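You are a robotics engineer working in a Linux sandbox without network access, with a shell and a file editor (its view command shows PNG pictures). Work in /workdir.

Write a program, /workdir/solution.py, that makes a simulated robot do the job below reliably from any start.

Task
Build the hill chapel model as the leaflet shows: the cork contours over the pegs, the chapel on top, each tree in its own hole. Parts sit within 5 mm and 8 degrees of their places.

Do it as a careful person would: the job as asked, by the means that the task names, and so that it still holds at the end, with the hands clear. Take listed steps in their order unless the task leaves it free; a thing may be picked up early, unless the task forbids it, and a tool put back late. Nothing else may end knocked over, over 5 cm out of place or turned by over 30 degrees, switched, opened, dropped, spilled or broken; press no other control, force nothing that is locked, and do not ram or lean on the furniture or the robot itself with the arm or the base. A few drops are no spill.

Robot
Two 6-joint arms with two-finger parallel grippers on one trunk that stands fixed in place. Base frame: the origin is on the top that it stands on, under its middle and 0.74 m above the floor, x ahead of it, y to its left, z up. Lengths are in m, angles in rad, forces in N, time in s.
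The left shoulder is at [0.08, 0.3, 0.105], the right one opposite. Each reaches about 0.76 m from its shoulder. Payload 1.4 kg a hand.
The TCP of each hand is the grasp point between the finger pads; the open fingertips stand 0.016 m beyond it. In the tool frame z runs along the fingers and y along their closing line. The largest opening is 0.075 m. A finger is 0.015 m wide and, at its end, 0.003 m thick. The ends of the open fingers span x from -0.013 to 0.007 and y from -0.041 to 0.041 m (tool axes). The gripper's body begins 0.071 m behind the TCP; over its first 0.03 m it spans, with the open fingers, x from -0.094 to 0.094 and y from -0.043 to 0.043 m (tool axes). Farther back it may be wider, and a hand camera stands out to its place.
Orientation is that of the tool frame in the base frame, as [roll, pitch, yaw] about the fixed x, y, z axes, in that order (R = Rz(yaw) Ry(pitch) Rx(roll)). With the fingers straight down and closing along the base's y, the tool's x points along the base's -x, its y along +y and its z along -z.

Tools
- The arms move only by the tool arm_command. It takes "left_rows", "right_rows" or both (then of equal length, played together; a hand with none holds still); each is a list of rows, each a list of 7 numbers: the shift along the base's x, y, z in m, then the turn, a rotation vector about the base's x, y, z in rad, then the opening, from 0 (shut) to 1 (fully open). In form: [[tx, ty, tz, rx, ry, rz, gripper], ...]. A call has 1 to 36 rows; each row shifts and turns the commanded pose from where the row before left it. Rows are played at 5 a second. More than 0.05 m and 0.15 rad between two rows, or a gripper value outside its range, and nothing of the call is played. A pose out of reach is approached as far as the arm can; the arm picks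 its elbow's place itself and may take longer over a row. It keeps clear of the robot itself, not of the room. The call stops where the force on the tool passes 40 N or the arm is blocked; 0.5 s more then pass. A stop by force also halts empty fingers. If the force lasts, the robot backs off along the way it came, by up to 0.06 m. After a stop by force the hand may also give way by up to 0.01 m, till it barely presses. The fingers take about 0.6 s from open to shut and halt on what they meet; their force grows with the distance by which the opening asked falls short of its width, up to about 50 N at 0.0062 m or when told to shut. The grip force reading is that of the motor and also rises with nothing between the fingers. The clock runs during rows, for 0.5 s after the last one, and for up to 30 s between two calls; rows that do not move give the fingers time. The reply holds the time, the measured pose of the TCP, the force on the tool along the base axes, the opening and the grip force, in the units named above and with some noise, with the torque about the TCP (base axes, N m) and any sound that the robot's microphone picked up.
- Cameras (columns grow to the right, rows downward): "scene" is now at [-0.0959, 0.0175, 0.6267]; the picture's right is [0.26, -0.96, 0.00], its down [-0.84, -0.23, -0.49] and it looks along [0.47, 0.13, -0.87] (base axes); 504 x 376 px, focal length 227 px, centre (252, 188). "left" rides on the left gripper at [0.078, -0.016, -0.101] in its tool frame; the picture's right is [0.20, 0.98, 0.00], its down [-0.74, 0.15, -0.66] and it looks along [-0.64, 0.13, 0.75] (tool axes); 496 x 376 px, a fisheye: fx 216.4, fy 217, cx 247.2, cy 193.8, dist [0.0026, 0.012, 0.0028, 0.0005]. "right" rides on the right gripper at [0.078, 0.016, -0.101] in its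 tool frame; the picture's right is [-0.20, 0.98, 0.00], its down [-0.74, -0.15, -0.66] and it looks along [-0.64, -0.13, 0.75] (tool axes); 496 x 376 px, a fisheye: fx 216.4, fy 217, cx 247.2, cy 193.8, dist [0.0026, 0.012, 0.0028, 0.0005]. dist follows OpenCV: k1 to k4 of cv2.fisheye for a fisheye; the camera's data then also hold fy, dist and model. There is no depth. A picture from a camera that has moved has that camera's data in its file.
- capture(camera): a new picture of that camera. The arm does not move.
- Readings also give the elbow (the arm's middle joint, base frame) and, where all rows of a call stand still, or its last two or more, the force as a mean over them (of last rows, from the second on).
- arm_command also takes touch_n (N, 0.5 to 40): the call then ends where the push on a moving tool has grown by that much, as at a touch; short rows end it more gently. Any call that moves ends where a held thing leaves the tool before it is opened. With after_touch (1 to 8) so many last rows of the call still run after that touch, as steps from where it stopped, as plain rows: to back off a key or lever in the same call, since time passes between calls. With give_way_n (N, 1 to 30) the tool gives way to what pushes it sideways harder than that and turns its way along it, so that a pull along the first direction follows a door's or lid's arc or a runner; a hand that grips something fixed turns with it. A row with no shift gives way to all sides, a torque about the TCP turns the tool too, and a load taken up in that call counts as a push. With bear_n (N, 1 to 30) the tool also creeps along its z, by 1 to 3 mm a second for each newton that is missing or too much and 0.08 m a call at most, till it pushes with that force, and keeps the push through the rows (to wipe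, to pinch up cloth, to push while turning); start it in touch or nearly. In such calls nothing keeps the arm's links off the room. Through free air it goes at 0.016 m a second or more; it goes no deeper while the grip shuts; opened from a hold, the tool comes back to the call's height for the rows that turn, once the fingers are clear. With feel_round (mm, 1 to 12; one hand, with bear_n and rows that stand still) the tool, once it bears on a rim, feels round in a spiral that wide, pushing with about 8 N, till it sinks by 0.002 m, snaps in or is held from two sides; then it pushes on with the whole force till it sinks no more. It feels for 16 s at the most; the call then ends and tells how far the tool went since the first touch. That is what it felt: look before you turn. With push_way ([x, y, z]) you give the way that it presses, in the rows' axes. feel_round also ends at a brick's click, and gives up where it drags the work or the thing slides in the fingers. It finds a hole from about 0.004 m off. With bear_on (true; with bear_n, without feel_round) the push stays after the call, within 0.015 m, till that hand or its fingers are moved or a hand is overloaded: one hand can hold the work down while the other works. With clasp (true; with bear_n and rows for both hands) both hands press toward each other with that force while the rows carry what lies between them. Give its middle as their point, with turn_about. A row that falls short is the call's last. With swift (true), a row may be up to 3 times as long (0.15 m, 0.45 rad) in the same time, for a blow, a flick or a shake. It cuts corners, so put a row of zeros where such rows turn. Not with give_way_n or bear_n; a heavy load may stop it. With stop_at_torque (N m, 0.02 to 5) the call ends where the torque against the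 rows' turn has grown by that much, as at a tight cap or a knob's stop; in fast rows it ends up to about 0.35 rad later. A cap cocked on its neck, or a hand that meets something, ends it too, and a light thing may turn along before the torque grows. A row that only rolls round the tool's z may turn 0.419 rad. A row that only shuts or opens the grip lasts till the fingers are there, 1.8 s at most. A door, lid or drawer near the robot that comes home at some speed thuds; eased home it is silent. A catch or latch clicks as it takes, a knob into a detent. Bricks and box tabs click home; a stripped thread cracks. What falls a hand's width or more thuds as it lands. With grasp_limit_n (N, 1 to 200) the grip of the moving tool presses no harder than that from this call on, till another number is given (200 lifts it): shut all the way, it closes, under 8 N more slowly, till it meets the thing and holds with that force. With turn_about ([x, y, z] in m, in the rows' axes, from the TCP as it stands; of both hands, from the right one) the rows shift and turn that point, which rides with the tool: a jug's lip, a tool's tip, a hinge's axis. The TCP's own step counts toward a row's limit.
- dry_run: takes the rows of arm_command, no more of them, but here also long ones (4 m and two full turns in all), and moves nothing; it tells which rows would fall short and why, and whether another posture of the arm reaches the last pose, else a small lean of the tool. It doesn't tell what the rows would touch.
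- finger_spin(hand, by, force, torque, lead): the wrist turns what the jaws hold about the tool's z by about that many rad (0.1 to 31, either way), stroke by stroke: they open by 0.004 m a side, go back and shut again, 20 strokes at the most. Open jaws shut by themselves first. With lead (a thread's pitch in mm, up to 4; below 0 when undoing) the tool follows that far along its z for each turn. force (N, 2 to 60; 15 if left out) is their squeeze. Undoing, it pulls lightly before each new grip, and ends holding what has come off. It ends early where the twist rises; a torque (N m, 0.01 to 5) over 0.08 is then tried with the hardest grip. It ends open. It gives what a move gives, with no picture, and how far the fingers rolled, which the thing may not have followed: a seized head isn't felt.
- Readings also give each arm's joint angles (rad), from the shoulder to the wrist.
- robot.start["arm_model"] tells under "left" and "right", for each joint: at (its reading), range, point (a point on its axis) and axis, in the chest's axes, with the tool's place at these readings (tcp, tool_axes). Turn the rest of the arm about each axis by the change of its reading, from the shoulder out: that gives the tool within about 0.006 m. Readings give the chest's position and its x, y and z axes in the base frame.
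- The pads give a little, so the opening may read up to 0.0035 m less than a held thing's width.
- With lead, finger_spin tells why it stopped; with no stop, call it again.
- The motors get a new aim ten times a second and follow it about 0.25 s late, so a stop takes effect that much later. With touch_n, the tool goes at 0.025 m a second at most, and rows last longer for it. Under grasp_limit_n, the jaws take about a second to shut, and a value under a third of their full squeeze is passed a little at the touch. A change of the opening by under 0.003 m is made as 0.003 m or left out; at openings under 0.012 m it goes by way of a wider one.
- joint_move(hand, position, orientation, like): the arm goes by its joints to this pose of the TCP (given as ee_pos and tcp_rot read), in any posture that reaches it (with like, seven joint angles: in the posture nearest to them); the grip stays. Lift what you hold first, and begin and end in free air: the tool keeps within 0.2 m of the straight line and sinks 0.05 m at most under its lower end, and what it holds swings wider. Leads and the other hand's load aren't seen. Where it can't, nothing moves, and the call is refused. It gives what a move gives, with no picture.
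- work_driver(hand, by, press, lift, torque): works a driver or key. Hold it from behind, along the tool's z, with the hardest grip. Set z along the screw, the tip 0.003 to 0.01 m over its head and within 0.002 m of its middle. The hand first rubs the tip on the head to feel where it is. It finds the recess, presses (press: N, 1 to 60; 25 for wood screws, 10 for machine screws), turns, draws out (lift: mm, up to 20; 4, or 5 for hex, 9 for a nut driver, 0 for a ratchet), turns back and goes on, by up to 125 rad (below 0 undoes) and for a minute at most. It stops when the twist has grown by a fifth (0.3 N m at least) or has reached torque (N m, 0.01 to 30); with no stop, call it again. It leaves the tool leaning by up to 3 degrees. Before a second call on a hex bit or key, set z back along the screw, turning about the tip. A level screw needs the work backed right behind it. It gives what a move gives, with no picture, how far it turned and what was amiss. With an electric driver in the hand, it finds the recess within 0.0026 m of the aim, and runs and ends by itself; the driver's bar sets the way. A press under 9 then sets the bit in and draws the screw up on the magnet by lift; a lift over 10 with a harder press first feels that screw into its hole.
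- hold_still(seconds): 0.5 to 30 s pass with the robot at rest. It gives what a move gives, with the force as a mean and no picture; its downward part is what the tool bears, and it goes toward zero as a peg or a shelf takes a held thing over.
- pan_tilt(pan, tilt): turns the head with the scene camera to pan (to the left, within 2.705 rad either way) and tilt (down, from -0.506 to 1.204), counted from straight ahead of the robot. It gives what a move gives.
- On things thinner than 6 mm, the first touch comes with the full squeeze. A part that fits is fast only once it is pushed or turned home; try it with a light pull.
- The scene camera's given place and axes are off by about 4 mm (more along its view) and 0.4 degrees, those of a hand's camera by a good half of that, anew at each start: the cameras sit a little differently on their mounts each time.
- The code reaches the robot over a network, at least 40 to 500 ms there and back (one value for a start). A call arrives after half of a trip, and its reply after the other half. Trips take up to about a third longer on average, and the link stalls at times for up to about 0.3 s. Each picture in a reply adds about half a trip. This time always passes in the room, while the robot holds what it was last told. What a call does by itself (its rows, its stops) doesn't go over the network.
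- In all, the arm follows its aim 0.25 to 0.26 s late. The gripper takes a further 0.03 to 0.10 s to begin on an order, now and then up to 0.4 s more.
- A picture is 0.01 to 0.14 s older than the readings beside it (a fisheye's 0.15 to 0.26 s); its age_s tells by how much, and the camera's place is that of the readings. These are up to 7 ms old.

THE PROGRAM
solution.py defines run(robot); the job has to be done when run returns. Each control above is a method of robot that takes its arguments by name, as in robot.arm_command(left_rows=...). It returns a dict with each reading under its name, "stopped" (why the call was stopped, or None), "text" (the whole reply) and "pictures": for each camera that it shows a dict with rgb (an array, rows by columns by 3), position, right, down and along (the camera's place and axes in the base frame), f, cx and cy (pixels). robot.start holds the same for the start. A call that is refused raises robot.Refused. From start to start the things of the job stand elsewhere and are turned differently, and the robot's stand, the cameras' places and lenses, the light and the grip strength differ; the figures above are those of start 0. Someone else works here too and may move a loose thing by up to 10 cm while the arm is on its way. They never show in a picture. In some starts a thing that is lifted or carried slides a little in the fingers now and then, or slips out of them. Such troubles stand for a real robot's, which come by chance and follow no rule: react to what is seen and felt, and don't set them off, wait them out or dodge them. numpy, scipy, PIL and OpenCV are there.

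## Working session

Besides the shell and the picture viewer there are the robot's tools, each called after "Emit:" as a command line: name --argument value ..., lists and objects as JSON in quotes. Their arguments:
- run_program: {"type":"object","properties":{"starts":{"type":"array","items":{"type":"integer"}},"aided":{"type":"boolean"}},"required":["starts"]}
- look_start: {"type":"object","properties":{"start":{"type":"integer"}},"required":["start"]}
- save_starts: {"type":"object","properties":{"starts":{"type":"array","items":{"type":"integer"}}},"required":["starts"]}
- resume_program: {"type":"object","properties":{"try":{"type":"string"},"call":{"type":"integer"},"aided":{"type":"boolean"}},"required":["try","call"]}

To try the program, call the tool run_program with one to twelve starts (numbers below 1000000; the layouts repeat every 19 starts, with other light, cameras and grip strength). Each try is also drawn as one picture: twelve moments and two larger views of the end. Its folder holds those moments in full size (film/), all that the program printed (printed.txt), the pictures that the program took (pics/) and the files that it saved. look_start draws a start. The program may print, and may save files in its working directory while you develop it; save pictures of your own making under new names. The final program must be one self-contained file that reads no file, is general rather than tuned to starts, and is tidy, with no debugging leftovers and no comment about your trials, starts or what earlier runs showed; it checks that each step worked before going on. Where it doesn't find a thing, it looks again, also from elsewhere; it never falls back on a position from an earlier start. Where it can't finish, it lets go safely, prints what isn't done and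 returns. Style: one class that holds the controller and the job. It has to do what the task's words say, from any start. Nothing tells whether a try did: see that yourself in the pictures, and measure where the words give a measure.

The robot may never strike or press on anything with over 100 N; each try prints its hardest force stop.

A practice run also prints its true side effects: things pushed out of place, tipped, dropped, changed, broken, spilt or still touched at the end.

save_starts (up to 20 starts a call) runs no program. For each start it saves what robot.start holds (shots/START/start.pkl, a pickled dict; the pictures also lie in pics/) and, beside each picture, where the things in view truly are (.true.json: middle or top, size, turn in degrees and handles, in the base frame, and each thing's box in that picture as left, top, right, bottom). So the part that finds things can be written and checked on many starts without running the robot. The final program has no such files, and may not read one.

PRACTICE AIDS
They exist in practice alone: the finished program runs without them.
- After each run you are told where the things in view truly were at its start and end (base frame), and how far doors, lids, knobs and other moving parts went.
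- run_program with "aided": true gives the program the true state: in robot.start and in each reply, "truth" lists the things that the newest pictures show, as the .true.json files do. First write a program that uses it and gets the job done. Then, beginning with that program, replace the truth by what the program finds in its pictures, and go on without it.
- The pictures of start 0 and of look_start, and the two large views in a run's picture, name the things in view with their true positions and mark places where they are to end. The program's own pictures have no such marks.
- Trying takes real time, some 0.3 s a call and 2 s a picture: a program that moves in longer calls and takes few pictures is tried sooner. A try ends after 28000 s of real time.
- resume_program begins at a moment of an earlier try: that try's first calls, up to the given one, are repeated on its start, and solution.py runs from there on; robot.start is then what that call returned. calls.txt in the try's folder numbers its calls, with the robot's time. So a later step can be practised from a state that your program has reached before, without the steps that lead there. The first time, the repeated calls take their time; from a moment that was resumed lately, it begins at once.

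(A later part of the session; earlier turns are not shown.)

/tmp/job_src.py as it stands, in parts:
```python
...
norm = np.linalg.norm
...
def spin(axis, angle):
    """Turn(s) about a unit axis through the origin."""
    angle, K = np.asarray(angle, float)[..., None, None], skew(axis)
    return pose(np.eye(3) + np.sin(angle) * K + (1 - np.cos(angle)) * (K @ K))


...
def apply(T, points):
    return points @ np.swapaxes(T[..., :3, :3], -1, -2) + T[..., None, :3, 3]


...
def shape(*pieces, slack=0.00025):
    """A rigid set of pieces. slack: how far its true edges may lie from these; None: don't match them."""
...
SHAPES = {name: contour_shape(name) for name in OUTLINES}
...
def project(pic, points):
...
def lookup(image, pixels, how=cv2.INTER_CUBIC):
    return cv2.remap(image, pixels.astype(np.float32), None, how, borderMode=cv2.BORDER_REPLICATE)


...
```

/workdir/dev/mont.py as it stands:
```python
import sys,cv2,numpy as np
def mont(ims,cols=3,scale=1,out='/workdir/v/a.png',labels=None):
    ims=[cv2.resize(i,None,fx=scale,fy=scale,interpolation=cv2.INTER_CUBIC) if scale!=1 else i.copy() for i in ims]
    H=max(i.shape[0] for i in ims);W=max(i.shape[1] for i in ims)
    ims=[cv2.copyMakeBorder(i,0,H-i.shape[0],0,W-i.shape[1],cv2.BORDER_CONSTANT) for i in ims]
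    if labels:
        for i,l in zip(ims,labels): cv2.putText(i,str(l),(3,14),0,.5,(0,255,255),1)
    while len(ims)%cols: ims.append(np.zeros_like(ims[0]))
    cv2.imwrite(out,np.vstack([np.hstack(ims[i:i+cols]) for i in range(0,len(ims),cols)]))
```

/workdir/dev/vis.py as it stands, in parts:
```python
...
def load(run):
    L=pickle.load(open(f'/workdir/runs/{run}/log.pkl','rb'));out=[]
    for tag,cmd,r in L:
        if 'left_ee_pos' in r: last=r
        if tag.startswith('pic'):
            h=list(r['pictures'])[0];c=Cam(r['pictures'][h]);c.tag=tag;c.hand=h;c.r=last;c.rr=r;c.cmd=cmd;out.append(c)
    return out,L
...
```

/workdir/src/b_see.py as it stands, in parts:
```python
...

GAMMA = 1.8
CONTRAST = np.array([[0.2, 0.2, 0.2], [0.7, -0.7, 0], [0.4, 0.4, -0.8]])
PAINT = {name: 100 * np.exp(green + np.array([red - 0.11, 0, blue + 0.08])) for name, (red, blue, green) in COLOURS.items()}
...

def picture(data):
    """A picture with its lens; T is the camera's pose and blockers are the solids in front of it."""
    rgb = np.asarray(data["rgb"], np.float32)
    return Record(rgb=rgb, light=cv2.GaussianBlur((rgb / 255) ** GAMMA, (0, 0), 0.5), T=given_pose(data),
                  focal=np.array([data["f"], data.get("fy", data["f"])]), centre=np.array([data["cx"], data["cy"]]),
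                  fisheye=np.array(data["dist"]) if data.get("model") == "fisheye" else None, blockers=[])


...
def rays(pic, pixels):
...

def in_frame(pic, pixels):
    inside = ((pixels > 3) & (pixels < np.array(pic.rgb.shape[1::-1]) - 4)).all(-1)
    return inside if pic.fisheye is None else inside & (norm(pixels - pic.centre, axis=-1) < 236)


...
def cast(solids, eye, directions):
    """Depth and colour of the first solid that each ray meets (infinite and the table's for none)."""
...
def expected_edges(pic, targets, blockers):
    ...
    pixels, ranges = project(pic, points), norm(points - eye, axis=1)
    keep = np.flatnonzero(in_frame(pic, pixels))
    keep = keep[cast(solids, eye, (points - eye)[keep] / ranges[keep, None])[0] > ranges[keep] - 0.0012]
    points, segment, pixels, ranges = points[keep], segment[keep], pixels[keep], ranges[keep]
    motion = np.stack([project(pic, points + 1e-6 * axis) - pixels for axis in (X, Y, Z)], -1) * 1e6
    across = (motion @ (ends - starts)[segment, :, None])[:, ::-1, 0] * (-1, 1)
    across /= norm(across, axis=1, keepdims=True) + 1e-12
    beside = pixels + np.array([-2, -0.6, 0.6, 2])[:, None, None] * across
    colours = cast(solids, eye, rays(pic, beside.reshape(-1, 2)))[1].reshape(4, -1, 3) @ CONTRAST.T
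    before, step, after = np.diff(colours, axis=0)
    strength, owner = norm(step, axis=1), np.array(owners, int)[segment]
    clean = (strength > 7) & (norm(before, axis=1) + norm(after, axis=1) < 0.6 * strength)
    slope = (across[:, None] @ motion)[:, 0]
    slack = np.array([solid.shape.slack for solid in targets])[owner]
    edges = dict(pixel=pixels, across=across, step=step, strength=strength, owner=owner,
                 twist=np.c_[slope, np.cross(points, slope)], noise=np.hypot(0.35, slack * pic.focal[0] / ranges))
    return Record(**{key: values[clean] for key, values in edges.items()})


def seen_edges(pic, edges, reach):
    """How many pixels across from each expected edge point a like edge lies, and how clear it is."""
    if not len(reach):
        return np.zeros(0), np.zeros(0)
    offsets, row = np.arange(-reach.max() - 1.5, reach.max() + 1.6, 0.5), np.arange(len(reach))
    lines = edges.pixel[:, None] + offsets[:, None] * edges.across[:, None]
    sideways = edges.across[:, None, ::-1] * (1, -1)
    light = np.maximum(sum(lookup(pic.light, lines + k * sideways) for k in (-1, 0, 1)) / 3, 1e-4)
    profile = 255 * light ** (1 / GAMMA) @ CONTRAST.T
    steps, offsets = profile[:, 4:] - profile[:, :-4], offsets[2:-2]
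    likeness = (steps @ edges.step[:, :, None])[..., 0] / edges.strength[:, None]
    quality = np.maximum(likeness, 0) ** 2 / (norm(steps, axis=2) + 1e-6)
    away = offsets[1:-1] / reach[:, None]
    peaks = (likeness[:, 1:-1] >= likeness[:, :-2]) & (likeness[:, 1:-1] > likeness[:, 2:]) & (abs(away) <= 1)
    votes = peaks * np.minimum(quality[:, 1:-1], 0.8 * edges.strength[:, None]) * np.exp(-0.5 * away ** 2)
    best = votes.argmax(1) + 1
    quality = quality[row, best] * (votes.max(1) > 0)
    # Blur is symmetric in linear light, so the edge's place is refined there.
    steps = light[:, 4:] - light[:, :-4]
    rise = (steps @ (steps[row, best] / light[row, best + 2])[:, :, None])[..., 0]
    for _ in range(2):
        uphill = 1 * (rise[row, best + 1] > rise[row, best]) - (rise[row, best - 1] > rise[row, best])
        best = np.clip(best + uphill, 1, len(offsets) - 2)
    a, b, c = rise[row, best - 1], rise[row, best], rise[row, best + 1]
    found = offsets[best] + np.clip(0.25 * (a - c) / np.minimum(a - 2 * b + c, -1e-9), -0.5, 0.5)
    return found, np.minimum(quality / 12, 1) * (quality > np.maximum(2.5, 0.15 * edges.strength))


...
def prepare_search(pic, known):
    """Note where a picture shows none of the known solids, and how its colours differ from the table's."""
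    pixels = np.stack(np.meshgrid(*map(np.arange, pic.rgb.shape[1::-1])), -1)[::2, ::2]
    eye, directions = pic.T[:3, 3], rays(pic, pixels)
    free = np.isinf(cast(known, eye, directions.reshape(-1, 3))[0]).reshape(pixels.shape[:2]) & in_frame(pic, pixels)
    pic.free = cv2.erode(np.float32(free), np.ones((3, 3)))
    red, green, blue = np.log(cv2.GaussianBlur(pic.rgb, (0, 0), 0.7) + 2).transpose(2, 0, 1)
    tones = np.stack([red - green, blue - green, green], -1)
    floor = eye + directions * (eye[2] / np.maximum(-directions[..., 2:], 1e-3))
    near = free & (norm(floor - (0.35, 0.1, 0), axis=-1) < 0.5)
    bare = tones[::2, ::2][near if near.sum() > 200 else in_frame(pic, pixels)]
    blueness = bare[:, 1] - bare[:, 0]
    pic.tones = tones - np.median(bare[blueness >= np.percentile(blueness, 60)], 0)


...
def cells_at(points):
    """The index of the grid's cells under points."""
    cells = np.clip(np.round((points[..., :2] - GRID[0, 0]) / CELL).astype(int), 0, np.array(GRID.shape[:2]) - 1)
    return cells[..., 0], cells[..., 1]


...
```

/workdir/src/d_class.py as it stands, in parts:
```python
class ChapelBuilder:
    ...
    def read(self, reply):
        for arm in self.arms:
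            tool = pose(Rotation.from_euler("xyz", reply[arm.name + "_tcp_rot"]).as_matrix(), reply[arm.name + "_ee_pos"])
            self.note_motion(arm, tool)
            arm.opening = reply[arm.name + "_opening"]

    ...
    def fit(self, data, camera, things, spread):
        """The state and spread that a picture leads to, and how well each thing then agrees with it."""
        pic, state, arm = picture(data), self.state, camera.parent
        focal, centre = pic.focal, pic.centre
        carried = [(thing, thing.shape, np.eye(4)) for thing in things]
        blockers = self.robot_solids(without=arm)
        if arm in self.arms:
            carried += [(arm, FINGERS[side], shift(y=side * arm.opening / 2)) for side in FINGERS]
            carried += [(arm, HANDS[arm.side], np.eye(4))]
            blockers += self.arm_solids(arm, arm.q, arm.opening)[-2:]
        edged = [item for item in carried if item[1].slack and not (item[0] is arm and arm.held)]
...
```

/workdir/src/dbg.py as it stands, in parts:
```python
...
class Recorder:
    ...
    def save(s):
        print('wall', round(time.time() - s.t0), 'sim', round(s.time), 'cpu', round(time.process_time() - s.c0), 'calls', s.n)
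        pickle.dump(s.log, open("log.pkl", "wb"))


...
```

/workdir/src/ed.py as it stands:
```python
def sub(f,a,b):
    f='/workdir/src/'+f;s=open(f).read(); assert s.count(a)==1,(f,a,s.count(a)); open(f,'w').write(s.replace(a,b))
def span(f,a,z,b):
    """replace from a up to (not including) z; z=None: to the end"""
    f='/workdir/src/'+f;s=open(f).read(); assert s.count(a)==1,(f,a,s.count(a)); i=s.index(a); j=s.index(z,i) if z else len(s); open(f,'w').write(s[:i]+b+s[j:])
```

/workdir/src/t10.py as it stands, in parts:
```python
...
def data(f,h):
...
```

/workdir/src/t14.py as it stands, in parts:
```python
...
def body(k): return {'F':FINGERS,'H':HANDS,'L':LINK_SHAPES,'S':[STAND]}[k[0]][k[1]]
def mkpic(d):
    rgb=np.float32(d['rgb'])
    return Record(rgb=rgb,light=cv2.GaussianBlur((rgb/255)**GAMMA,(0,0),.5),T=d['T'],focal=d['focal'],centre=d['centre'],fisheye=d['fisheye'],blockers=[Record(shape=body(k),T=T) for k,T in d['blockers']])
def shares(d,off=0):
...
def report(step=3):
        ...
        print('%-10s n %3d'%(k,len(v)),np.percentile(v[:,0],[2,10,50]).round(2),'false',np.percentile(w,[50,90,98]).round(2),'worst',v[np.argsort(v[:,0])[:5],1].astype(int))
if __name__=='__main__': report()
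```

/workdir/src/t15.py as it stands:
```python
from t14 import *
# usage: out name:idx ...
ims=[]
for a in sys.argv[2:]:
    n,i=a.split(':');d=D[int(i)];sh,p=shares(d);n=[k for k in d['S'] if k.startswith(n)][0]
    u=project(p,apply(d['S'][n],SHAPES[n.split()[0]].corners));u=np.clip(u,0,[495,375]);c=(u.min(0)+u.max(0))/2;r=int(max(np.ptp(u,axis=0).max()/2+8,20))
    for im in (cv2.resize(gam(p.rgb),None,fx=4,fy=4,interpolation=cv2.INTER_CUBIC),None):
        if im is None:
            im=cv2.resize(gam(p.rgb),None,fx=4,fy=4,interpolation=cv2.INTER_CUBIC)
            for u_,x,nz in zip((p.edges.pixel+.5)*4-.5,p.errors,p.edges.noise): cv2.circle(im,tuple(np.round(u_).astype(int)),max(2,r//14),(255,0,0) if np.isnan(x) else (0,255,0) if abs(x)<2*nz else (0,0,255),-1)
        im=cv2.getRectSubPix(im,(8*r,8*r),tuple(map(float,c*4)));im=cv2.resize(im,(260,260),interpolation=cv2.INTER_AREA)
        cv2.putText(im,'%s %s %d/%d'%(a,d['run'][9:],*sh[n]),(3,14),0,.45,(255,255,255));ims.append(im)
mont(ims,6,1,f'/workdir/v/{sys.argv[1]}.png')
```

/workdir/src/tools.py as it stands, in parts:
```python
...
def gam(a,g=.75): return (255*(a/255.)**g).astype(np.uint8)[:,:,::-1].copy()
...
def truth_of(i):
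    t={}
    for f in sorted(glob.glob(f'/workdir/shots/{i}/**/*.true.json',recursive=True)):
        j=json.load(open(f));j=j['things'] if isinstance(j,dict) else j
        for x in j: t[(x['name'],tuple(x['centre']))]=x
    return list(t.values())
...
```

View /workdir/v/c19.png

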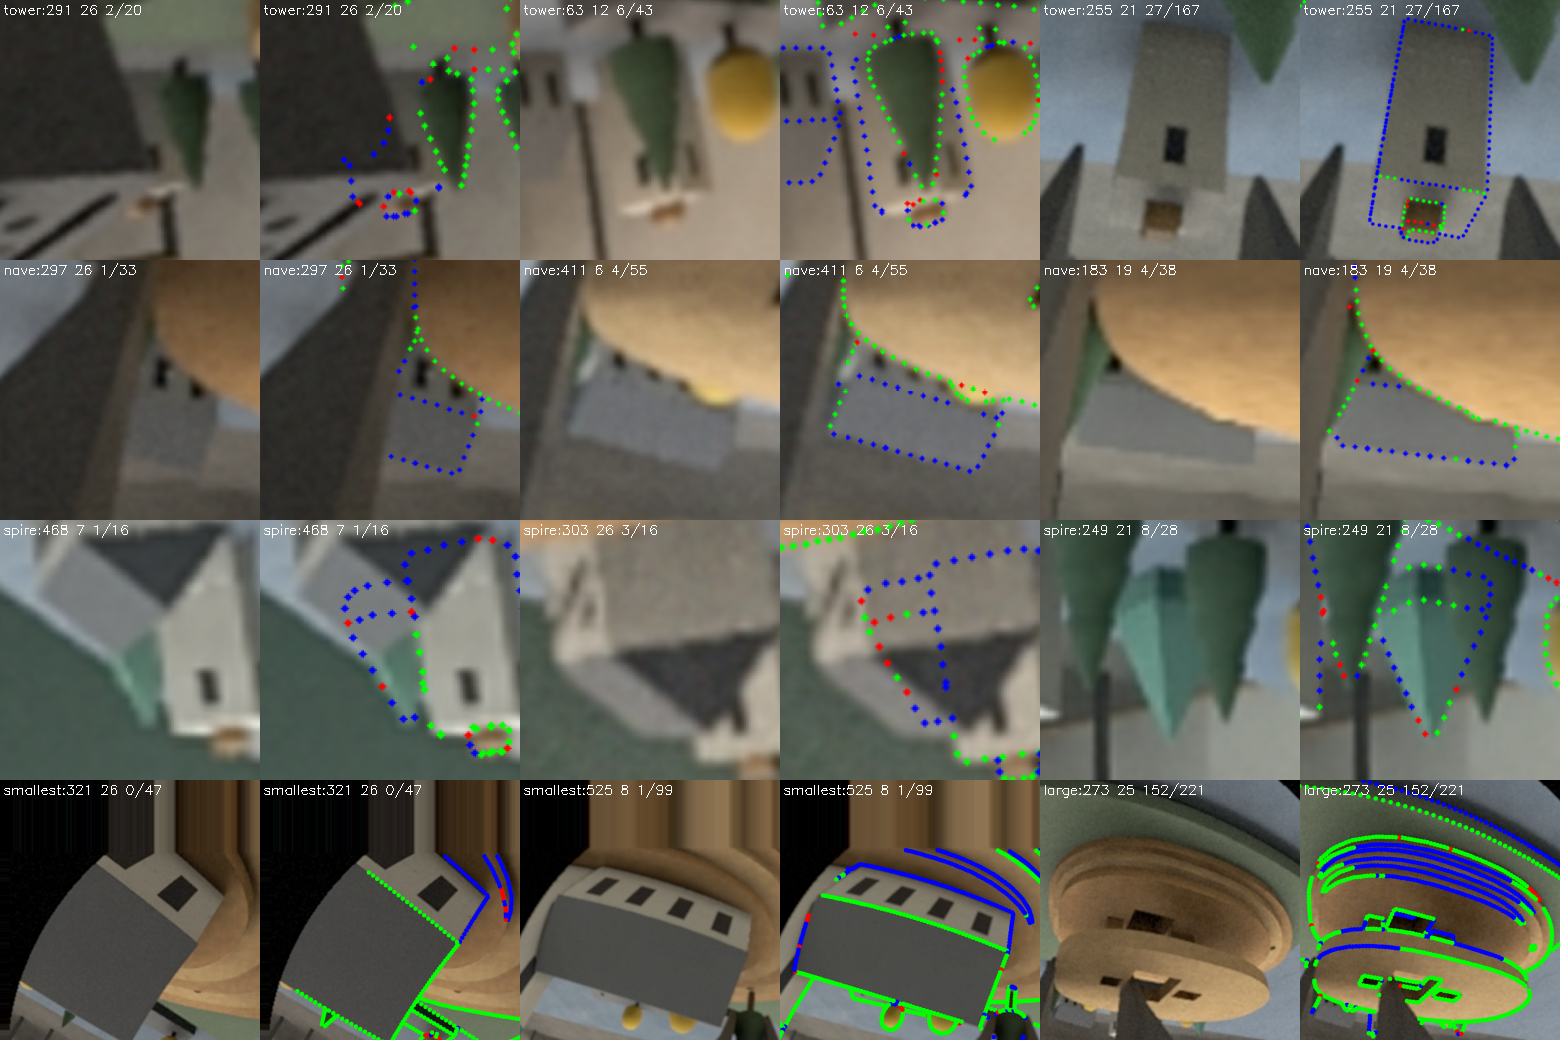

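```bash
cd /workdir/src; export OMP_NUM_THREADS=1; cp -r /workdir/src /workdir/bak/src02; cat > /tmp/e1.py <<'E'
import sys;sys.path.insert(0,'/workdir/src')
from ed import *
sub('b_see.py','''def picture(data):
    """A picture with its lens; T is the camera's pose and blockers are the solids in front of it."""''','''def picture(data, table=None):
    """A picture with its lens. T is the camera's pose, blockers are the solids in front of it, and
    table marks the cells of the grid that lie on the table."""''')
sub('b_see.py','''if data.get("model") == "fisheye" else None, blockers=[])''','''if data.get("model") == "fisheye" else None,
                  blockers=[], table=table)''')
sub('b_see.py','''    colours = cast(solids, eye, rays(pic, beside.reshape(-1, 2)))[1].reshape(4, -1, 3) @ CONTRAST.T
''','''    directions = rays(pic, beside.reshape(-1, 2))
    depth, colours = cast(solids, eye, directions)
    if pic.table is not None:
        colours[np.isinf(depth) & ~pic.table[cells_at(ground(eye, directions))]] = PAINT["floor"]
    colours = colours.reshape(4, -1, 3) @ CONTRAST.T
''')
sub('b_see.py','''step=step, strength=strength, owner=owner,
''','''step=step, strength=strength, owner=owner, shading=SHADING * colours[..., 0].max(0),
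''')
sub('b_see.py','''    likeness = (steps @ edges.step[:, :, None])[..., 0] / edges.strength[:, None]
''','''    wanted = edges.step[:, None] + np.clip(steps - edges.step[:, None], -edges.shading[:, None, None], edges.shading[:, None, None]) * X
    likeness = (steps * wanted).sum(2) / np.maximum(norm(wanted, axis=2), 0.5 * edges.strength[:, None])
''')
sub('b_see.py','GAMMA = 1.8\n','GAMMA, SHADING = 1.8, 0.35\n')
sub('b_see.py','''def in_frame(pic, pixels):''','''def ground(eye, directions):
    """Where rays meet the table's plane."""
    return eye + directions * (eye[2] / np.maximum(-directions[..., 2:], 1e-3))


def in_frame(pic, pixels):''')
sub('b_see.py','''    floor = eye + directions * (eye[2] / np.maximum(-directions[..., 2:], 1e-3))
    near = free & (norm(floor - (0.35, 0.1, 0), axis=-1) < 0.5)''','''    near = free & (norm(ground(eye, directions) - (0.35, 0.1, 0), axis=-1) < 0.5)''')
sub('d_class.py','pic, state, arm = picture(data), self.state','pic, state, arm = picture(data, self.table), self.state')
E
python3 /tmp/e1.py
python3 - <<'E'
import re
s=open('/workdir/src/t14.py').read()
s=s.replace("def mkpic(d):","TB={}\ndef table_of(run):\n    if run not in TB: TB[run]=pickle.load(open(sorted(glob.glob(f'/workdir/runs/{run}/state*.pkl'))[0],'rb'))['table']\n    return TB[run]\ndef mkpic(d):").replace("return Record(rgb=rgb,","return Record(table=table_of(d['run']),rgb=rgb,")
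s=s.replace("if __name__=='__main__': report()","if __name__=='__main__':\n    for v in sys.argv[1:]: tools.SHADING=float(v);print(v);report()")
open('/workdir/src/t14.py','w').write(s)
E
python3 t14.py 0 0.35 0.5
```

```text
0
baseboard  n 161 [0.53 0.62 0.77] false [0.1  0.36 0.5 ] worst [ 27 351 150 180 258]
largest    n 150 [0.63 0.72 0.94] false [0.03 0.18 0.28] worst [303 306 483  60 510]
small      n 116 [0.46 0.5  0.79] false [0.08 0.23 0.74] worst [432 513 102 438 501]
smallest   n 110 [0.01 0.26 0.92] false [0.08 0.27 0.58] worst [321 525 333  48 447]
rack       n 134 [0.52 0.67 0.84] false [0.08 0.15 0.18] worst [399 261  57 288  81]
spruce     n 292 [0.59 0.73 0.92] false [0.01 0.11 0.37] worst [204 471  27 228 237]
birch      n 199 [0.52 0.7  0.84] false [0.02 0.08 0.12] worst [177 393 504 162 381]
tower      n  85 [0.23 0.41 0.68] false [0.06 0.17 0.24] worst [255 303 399 261  63]
nave       n  90 [0.17 0.34 0.7 ] false [0.05 0.2  0.35] worst [411 399 312 168 477]
large      n 106 [0.21 0.48 0.85] false [0.03 0.16 0.21] worst [273 300 186 411 267]
medium     n  96 [0.49 0.65 0.91] false [0.06 0.24 0.39] worst [273 300 510 411 525]
spire      n  70 [0.2  0.49 0.88] false [0.04 0.24 0.45] worst [468 303 249 252  24]
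leaflet    n  73 [0.48 0.51 0.94] false [0.27 0.49 0.7 ] worst [132 381 339 495 357]
0.35
baseboard  n 161 [0.54 0.6  0.8 ] false [0.12 0.38 0.48] worst [ 27 258 231 201 117]
largest    n 150 [0.58 0.67 0.96] false [0.03 0.21 0.34] worst [303  60 510 483 306]
small      n 116 [0.21 0.43 0.78] false [0.07 0.23 0.48] worst [327 249  21  84 432]
smallest   n 110 [0.   0.11 0.89] false [0.07 0.29 0.49] worst [ 48  96 525 447 438]
rack       n 134 [0.52 0.62 0.82] false [0.06 0.14 0.21] worst [399 261  57 288  81]
spruce     n 292 [0.62 0.74 0.93] false [0.   0.12 0.32] worst [ 57 471 228 204  27]
birch      n 199 [0.53 0.67 0.82] false [0.03 0.08 0.14] worst [393 177 381 519 504]
tower      n  85 [0.51 0.63 0.86] false [0.07 0.19 0.29] worst [303 285  63 423 255]
nave       n  90 [0.14 0.36 0.69] false [0.04 0.17 0.33] worst [462 411 399 297 477]
large      n 106 [0.12 0.38 0.79] false [0.02 0.11 0.2 ] worst [411 273 300 186 297]
medium     n  96 [0.28 0.44 0.87] false [0.04 0.2  0.36] worst [510 273 300 411 318]
spire      n  70 [0.41 0.75 0.92] false [0.03 0.26 0.49] worst [303 468 249 252  66]
leaflet    n  73 [0.45 0.51 0.84] false [0.26 0.48 0.56] worst [111 381 339 357 492]
0.5
baseboard  n 161 [0.53 0.6  0.8 ] false [0.13 0.38 0.49] worst [ 27 258 231   9 201]
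largest    n 150 [0.59 0.68 0.95] false [0.03 0.21 0.34] worst [303  60 510 483 300]
small      n 116 [0.21 0.43 0.78] false [0.07 0.23 0.48] worst [327 249  21  84 432]
smallest   n 110 [0.   0.11 0.88] false [0.08 0.29 0.49] worst [ 48  96 525 447 438]
rack       n 134 [0.52 0.62 0.82] false [0.07 0.17 0.24] worst [399 261  57 288  81]
spruce     n 292 [0.54 0.69 0.91] false [0.   0.12 0.32] worst [288 228 471  57  87]
birch      n 199 [0.54 0.67 0.82] false [0.03 0.08 0.14] worst [393 177 519 336 498]
tower      n  85 [0.47 0.63 0.87] false [0.1  0.19 0.29] worst [285 303 510 255 423]
nave       n  90 [0.24 0.49 0.7 ] false [0.07 0.18 0.34] worst [462 297 477 312 519]
large      n 106 [0.11 0.38 0.79] false [0.02 0.11 0.19] worst [411 273 300 186 297]
medium     n  96 [0.26 0.44 0.87] false [0.04 0.21 0.36] worst [510 273 300 411 318]
spire      n  70 [0.49 0.75 0.93] false [0.04 0.26 0.46] worst [303 468 249 252  66]
leaflet    n  73 [0.5  0.53 0.84] false [0.28 0.48 0.56] worst [111 339 495 489 357]
```

```bash
cd /workdir/src; export OMP_NUM_THREADS=1; python3 - <<'E'
from ed import *
span('b_see.py','    wanted = edges.step[:, None] + np.clip','    quality = np.maximum(likeness','''    step, strength, shading = edges.step[:, None], edges.strength[:, None], edges.shading[:, None, None]
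    shaded = step + np.clip(steps - step, -shading, shading) * X
    likeness = np.maximum((steps * step).sum(2) / strength, (steps * shaded).sum(2) / np.maximum(norm(shaded, axis=2), 0.5 * strength))
''')
sub('b_see.py','0.8 * edges.strength[:, None])','0.8 * strength)')
E
python3 t14.py 0.35;  python3 t15.py c20 nave:462 nave:411 nave:399 nave:297 nave:477 nave:312 nave:519 nave:168 tower:303 tower:285 tower:423 tower:255
```

```text
0.35
baseboard  n 161 [0.58 0.63 0.81] false [0.12 0.39 0.51] worst [ 27 201   9 117 483]
largest    n 150 [0.62 0.73 0.96] false [0.04 0.21 0.34] worst [303  60 306 483 510]
small      n 116 [0.46 0.5  0.86] false [0.09 0.25 0.74] worst [432 513 102 438 501]
smallest   n 110 [0.01 0.26 0.96] false [0.09 0.32 0.58] worst [321 525 333  48 447]
rack       n 134 [0.54 0.67 0.87] false [0.09 0.16 0.22] worst [399  57 261 288  81]
spruce     n 292 [0.63 0.76 0.94] false [0.02 0.12 0.37] worst [228 243 204 471  27]
birch      n 199 [0.53 0.7  0.83] false [0.03 0.08 0.14] worst [393 177 381 504 336]
tower      n  85 [0.53 0.64 0.86] false [0.07 0.21 0.31] worst [303 261 285  63 255]
nave       n  90 [0.22 0.43 0.71] false [0.06 0.21 0.37] worst [411 399 312 477 519]
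large      n 106 [0.21 0.48 0.87] false [0.03 0.16 0.21] worst [273 300 186 411 267]
medium     n  96 [0.49 0.65 0.93] false [0.06 0.25 0.39] worst [273 300 510 411 525]
spire      n  70 [0.41 0.77 0.93] false [0.05 0.27 0.49] worst [303 468 249 252  66]
leaflet    n  73 [0.5  0.54 0.94] false [0.3  0.57 0.7 ] worst [381 339 357 495 492]
```

View /workdir/v/c20.png

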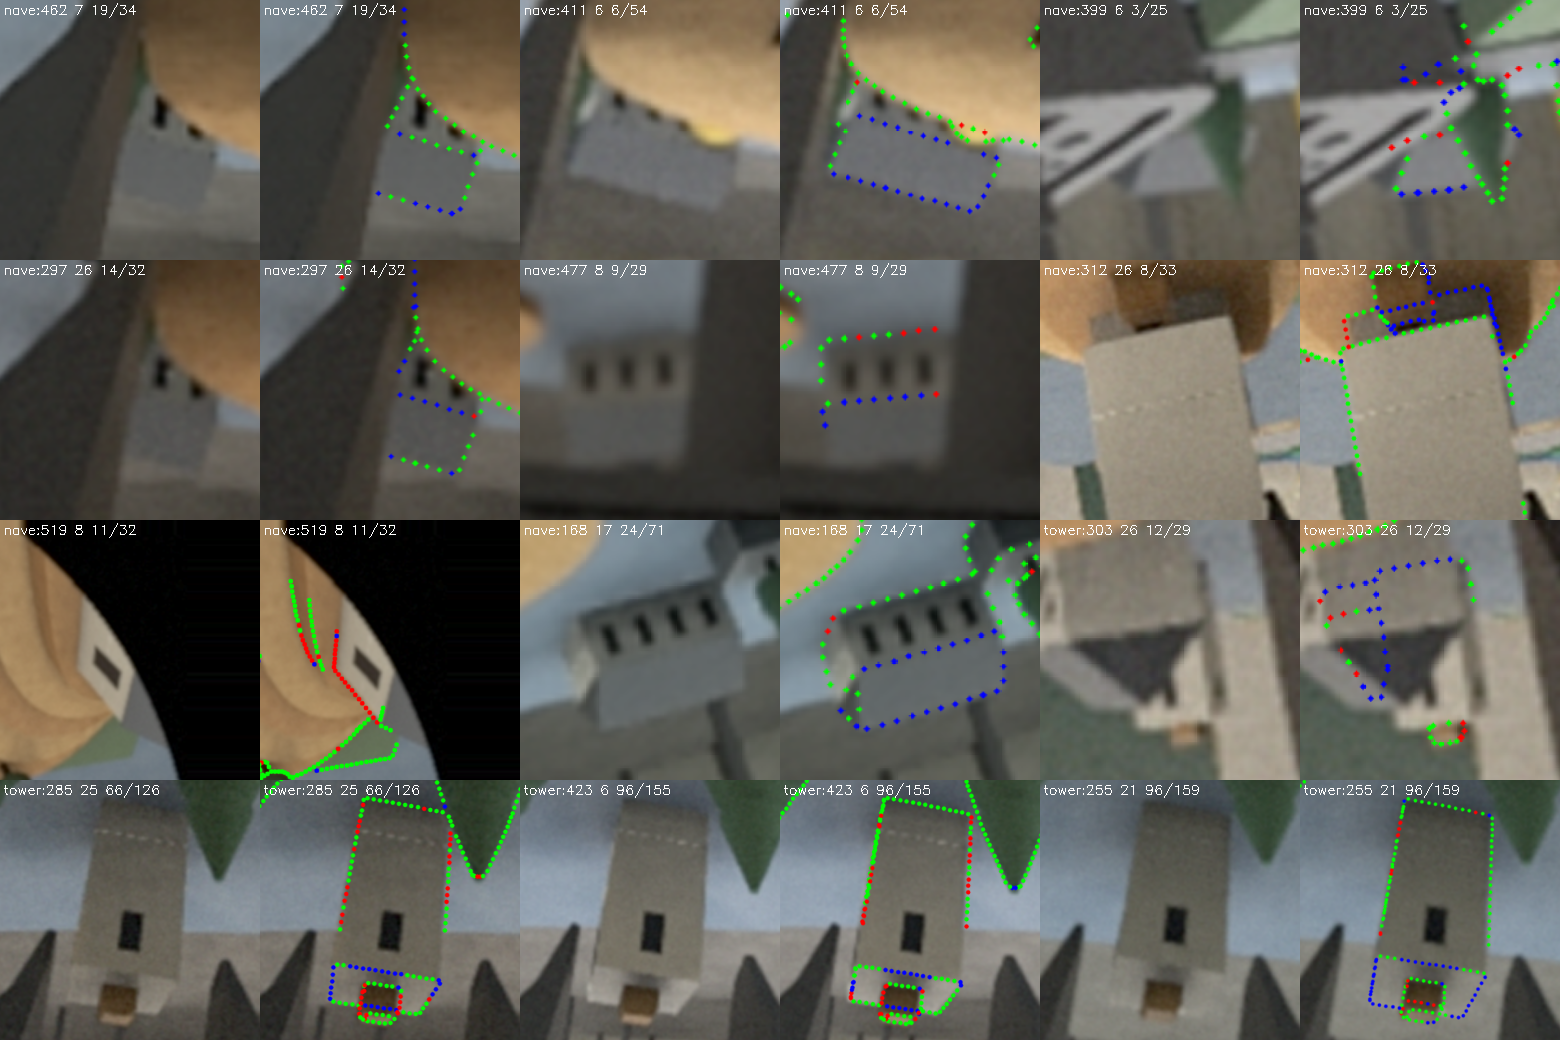

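```bash
cd /workdir/src; export OMP_NUM_THREADS=1; cat > t16.py <<'E'
from t14 import *
faces={'nave':[(0,.017,.0325,.046),(1,.0325,.017,.046),(2,.017,.0325,.046),(3,.0325,.017,.046)],'tower':[(k,.014,.014,.06) for k in range(4)]}
ims=[]
for name in faces:
  for k,dist,half,H in faces[name]:
    u,z=np.meshgrid(np.arange(-.036,.036,.0002)+.0001,np.arange(.062,-.002,-.0002)-.0001);P=np.stack([u,0*u-dist,z],-1);R=spin(Z,k*np.pi/2);tot=0;W=1e-9;cnt=0
    for d in D:
        if name not in d['S']: continue
        T=d['S'][name]@R;c=apply(T,np.array([[0,-dist,.02]]))[0];v=d['T'][:3,3]-c;rg=norm(v);cs=-(T[:3,1]@v)/rg
        if rg>.2 or cs<.35: continue
        p=mkpic(d);Q=apply(T,P.reshape(-1,3)).reshape(P.shape);px=project(p,Q);dr=(Q[::4,::4]-p.T[:3,3]).reshape(-1,3);r=norm(dr,axis=1)
        vis=cast([Record(shape=SHAPES[n.split()[0]],T=U) for n,U in d['S'].items()]+p.blockers,p.T[:3,3],dr/r[:,None])[0]>r-.001
        vis=cv2.erode(cv2.resize(np.float32(vis.reshape(Q[::4,::4].shape[:2])),u.shape[::-1]),np.ones((9,9)))*in_frame(p,px)
        w=vis*cs**2/rg**3;tot=tot+lookup(p.rgb,px)*w[...,None];W=W+w;cnt+=1
    im=gam(np.clip(tot/W[...,None]*1.3,0,255)) if cnt else np.zeros(u.shape+(3,),np.uint8)
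    for x in range(-35,36,5): im[-6:,int((x+36)*5)]=255
    for y in range(0,61,5): im[int((62-y)*5),:6]=255
    cv2.putText(im,f'{name} {k} n={cnt}',(9,14),0,.5,(0,255,255));ims.append(im);np.save(f'/tmp/face_{name}{k}.npy',tot/W[...,None] if cnt else im)
mont(ims,4,1,'/workdir/v/c21.png')
E
python3 t16.py
```

```text
(no output)
```

View /workdir/v/c21.png

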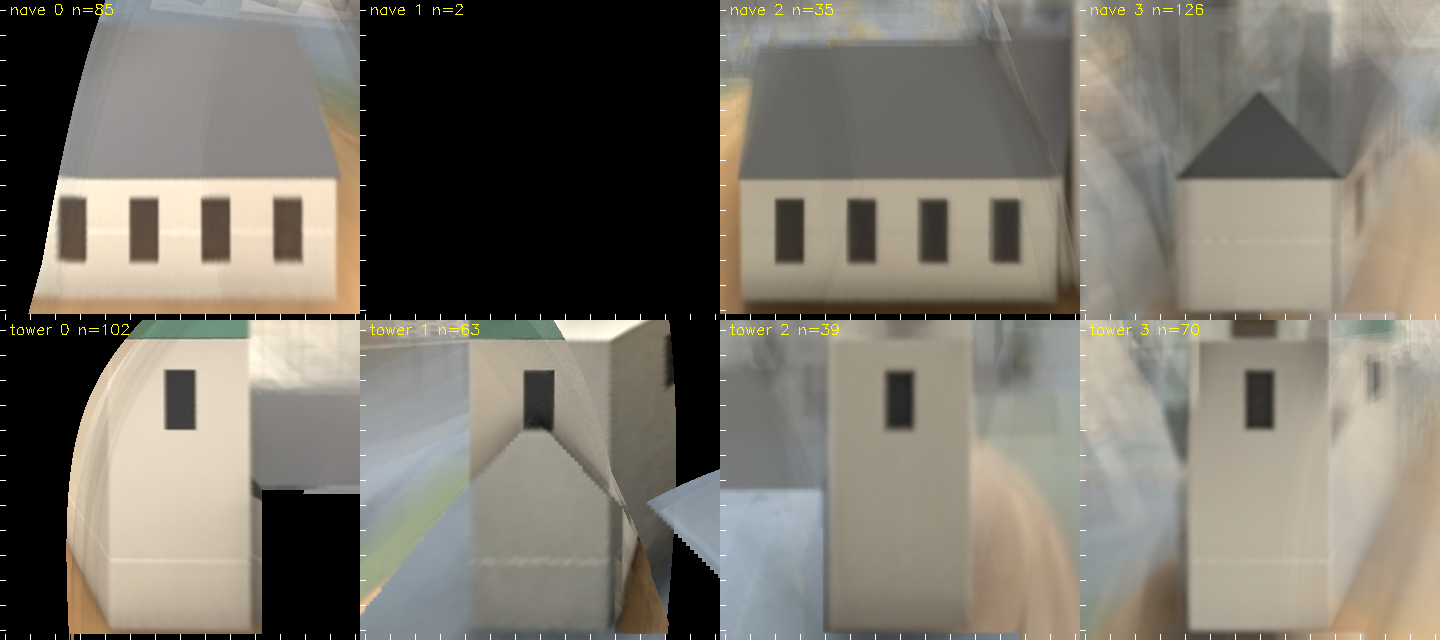

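```bash
cd /workdir/runs; for r in 014_start6 014_start8 014_start10 014_start12 014_start19 014_start26; do awk '/ take /{p=$4} /glide/{if(p!="" && $NF<70) o[p]=o[p]" "$NF} END{print "nave",o["nave"]; print "tower",o["tower"]; print "spire",o["spire"]}' $r/log.txt; done; cd ../src; python3 - <<'E'
from tools import *
print([t for t in truth_of(0) if 'nave' in t['name'] or 'tower' in t['name']][:2])
for k in (0,2):
    f=np.load(f'/tmp/face_nave{k}.npy').mean(2);row=f[int((62-19)*5)-5:int((62-19)*5)+5].mean(0);g=np.gradient(row)
    from scipy.signal import find_peaks
    print(k,'x',((find_peaks(abs(g),height=4)[0]+.5)/5-36).round(1));col=f[:,int((36+7.2)*5)-5:int((36+7.2)*5)+5].mean(1);print('z',(62-(find_peaks(abs(np.gradient(col)),height=2)[0]+.5)/5).round(1))
for k in (0,1,2,3):
    f=np.load(f'/tmp/face_tower{k}.npy').mean(2);row=f[int((62-47)*5)-5:int((62-47)*5)+5].mean(0);g=np.gradient(row)
    print(k,'x',((find_peaks(abs(g),height=4)[0]+.5)/5-36).round(1));col=f[:,175:185].mean(1);print('z',(62-(find_peaks(abs(np.gradient(col)),height=2)[0]+.5)/5).round(1))
E
```

```text
nave 
tower 
spire 
nave 
tower 
spire 
nave 
tower 
spire 
nave 
tower 
spire 
nave 
tower 
spire 
nave 
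tower 
spire 
[{'name': 'model chapel nave', 'centre': [0.481, 0.061, 0.022], 'size': [0.065, 0.034, 0.044], 'yaw': 44.0, 'tilt': 0, 'foot_top_z': [0.0, 0.044], 'box': [274, 120, 291, 142]}, {'name': 'model chapel tower', 'centre': [0.572, 0.124, 0.033], 'size': [0.028, 0.028, 0.066], 'yaw': 53.0, 'tilt': 0, 'foot_top_z': [0.0, 0.066], 'box': [265, 99, 277, 118]}]
0 x [-25.9 -24.5 -18.7 -10.1  -4.3   4.3  10.1  18.7  24.5  31.3]
z [58.9 26.1 22.5  9.5  2.3 -0.9]
2 x [-31.9 -24.9 -19.1 -10.7  -4.9   3.5   4.3   9.5  17.7  18.7  23.9  31.3  32.9  34.7]
z [61.7 54.1 52.7 26.1 22.3  9.3  1.9 -0.9]
0 x [-18.1 -17.7  -3.1   3.1  13.9]
z [58.7 58.1 57.3 52.1 40.1 14.1 13.5  0.1 -0.7]
1 x [-14.1  -3.3   2.9  13.9  26.9]
z [58.5 58.1 51.9 40.1 14.5 13.1 -0.1]
2 x [-14.3  -3.1   2.7]
z [58.1 51.9 40.1 -0.1]
3 x [-14.1 -12.3  -2.9   2.9  13.7  20.9  21.5  22.9  23.3  24.1]
z [58.3 51.9 40.1 -0.1]
```

```bash
cd /workdir/runs; for r in 014_start6 014_start8 014_start10 014_start12 014_start19 014_start26; do awk '$3=="take"&&$4!="->"{p=$5} /glide/{if(p!="" && $NF<70) o[p]=o[p]" "$NF} END{print "nave",o["nave"]; print "tower",o["tower"]; print "spire",o["spire"]}' $r/log.txt; done; grep -n -A25 "mount nave" 014_start26/log.txt | cut -c1-220 | head -50
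```

```text
nave  53.8 53.8 53.8 53.8 32.0 32.0 32.0 43.9
tower  48.1 48.1 27.0 27.0 38.2 47.8 47.8 27.0 27.0 27.0 38.0
spire  48.1 48.1 26.8 26.8 26.8 38.0
nave  53.9 53.9 32.1 32.1 44.1 53.8 53.8 32.2 32.2 32.2 44.2
tower  48.1 48.1 27.1 27.1 27.1 38.1
spire  48.2 48.2 26.9 26.9 26.9 38.0
nave  53.4 53.4 32.0 32.0 32.0 44.1
tower  48.0 48.0 27.3 26.9 26.9 38.2
spire  48.0 48.0 26.9 26.9 26.9 37.8
nave  54.0 54.0 32.1 32.1 44.1 53.8 53.8 32.1 32.1 32.1 44.1
tower  48.1 48.1 27.1 27.1 27.1 38.0
spire  48.1 48.1 26.9 26.9 26.9 37.8
nave  53.9 53.9 32.2 32.2 44.2 53.8 53.8 32.0 32.0 32.0 44.0
tower  48.2 48.2 48.2 48.2 48.2 27.0 27.0 27.0 38.1
spire  48.0 48.0 27.2 27.2 27.2 38.2
nave  53.8 53.8 31.9 31.9 31.9 43.9
tower  47.7 47.7 27.0 27.0 27.0 38.0
spire  47.9 47.9 27.2 27.2 27.2 38.2
157:123   222 mount nave nave at (0.025, 0.000)
158-123   222   find nave
159-124   222     look 0.83 largest 16/33 | upd -0.0 0.0 -0.0 0.0 0.0 0.0
160-124   222     search nave False
161-125   231     travel right True [  0.5 -17.2  64.2  85.9   0.    0. ] err [ -2.1   5.6  -9.2 -12.8  -1.2  -2.2]
162-126   236     travel left True [-46.2  32.5  54.7  75.9  24.  -56.8] err [ 0.  -4.9  8.9  1.6 -6.6  3.4]
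163-127   236     look 0.88 rack 29/50 tower 22/38 | upd 1.3 1.1 1.0 -0.1 0.2 0.1
164-127   236     search nave 476.7 36.0 0.0 0.0 0.0 27.2
165-127   236   plan left at [-5.3  0.  21.2] z [ 0.4  0.  -0.9] spot None
166-127   236   take left nave
167-128   240     travel left True [-37.7  45.6  49.7  73.9  22.1 -66.3] err [ 3.   1.   1.9  2.4 -4.1 -1.4]
168-129   240     look 0.86 nave 161/192 | upd 0.7 0.7 -0.1 -0.0 0.1 0.1
169-130   243     glide -0.2 1.0 0.1 0.1 0.1 0.1 F [-1.  0.  2.] open 53.8
170-131   243     look 0.84 nave 192/232 | upd -0.7 0.8 0.2 -0.0 0.0 0.0
171-131   243     settle -0.5 -0.0 -0.1 0.1 0.1 0.2 => -0.5 -0.0 -0.1 0.1 0.1 0.2 n 0 F 0
172-132   245     glide -0.9 0.8 -1.0 0.2 0.2 0.1 F [ 0. -1.  2.] open 53.8
173-134   248     settle -0.9 0.8 -1.0 0.2 0.2 0.1 => 0.9 -0.7 1.9 -0.1 -0.1 -0.0 n 2 F [ 1. -1.  2.]
174-136   252     glide 1.0 3.6 -6.0 0.5 0.8 0.1 F [ 1. -0. -1.] open 31.9
175-136   252   put left nave at (0.025, 0.000)
176-136   252     carry left
177-137   255       travel left True [-13.3   2.7  90.8  72.2  20.6 -57.1] err [-6.1  8.7 -4.3  6.6  0.3 -2.8]
178-138   255       look 0.83 nave 135/172 | upd -1.0 0.7 0.8 0.2 -0.5 0.3
179-138   255     lower left
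180-139   258       glide -2.1 0.6 -0.1 0.4 0.4 0.2 F [ 0. -2.  2.] open 31.9
181-140   258       look 0.79 small 47/88 nave 104/171 | upd 0.1 -0.1 -0.1 -0.0 0.1 -0.2 | off -2.7 0.3 18.9 0.3 0.4 0.4
182-141   261       settle -2.7 0.3 3.9 0.3 0.4 0.4 => 0.5 -0.1 -0.3 0.4 0.6 0.0 n 1 F [ 0. -1.  2.]
```

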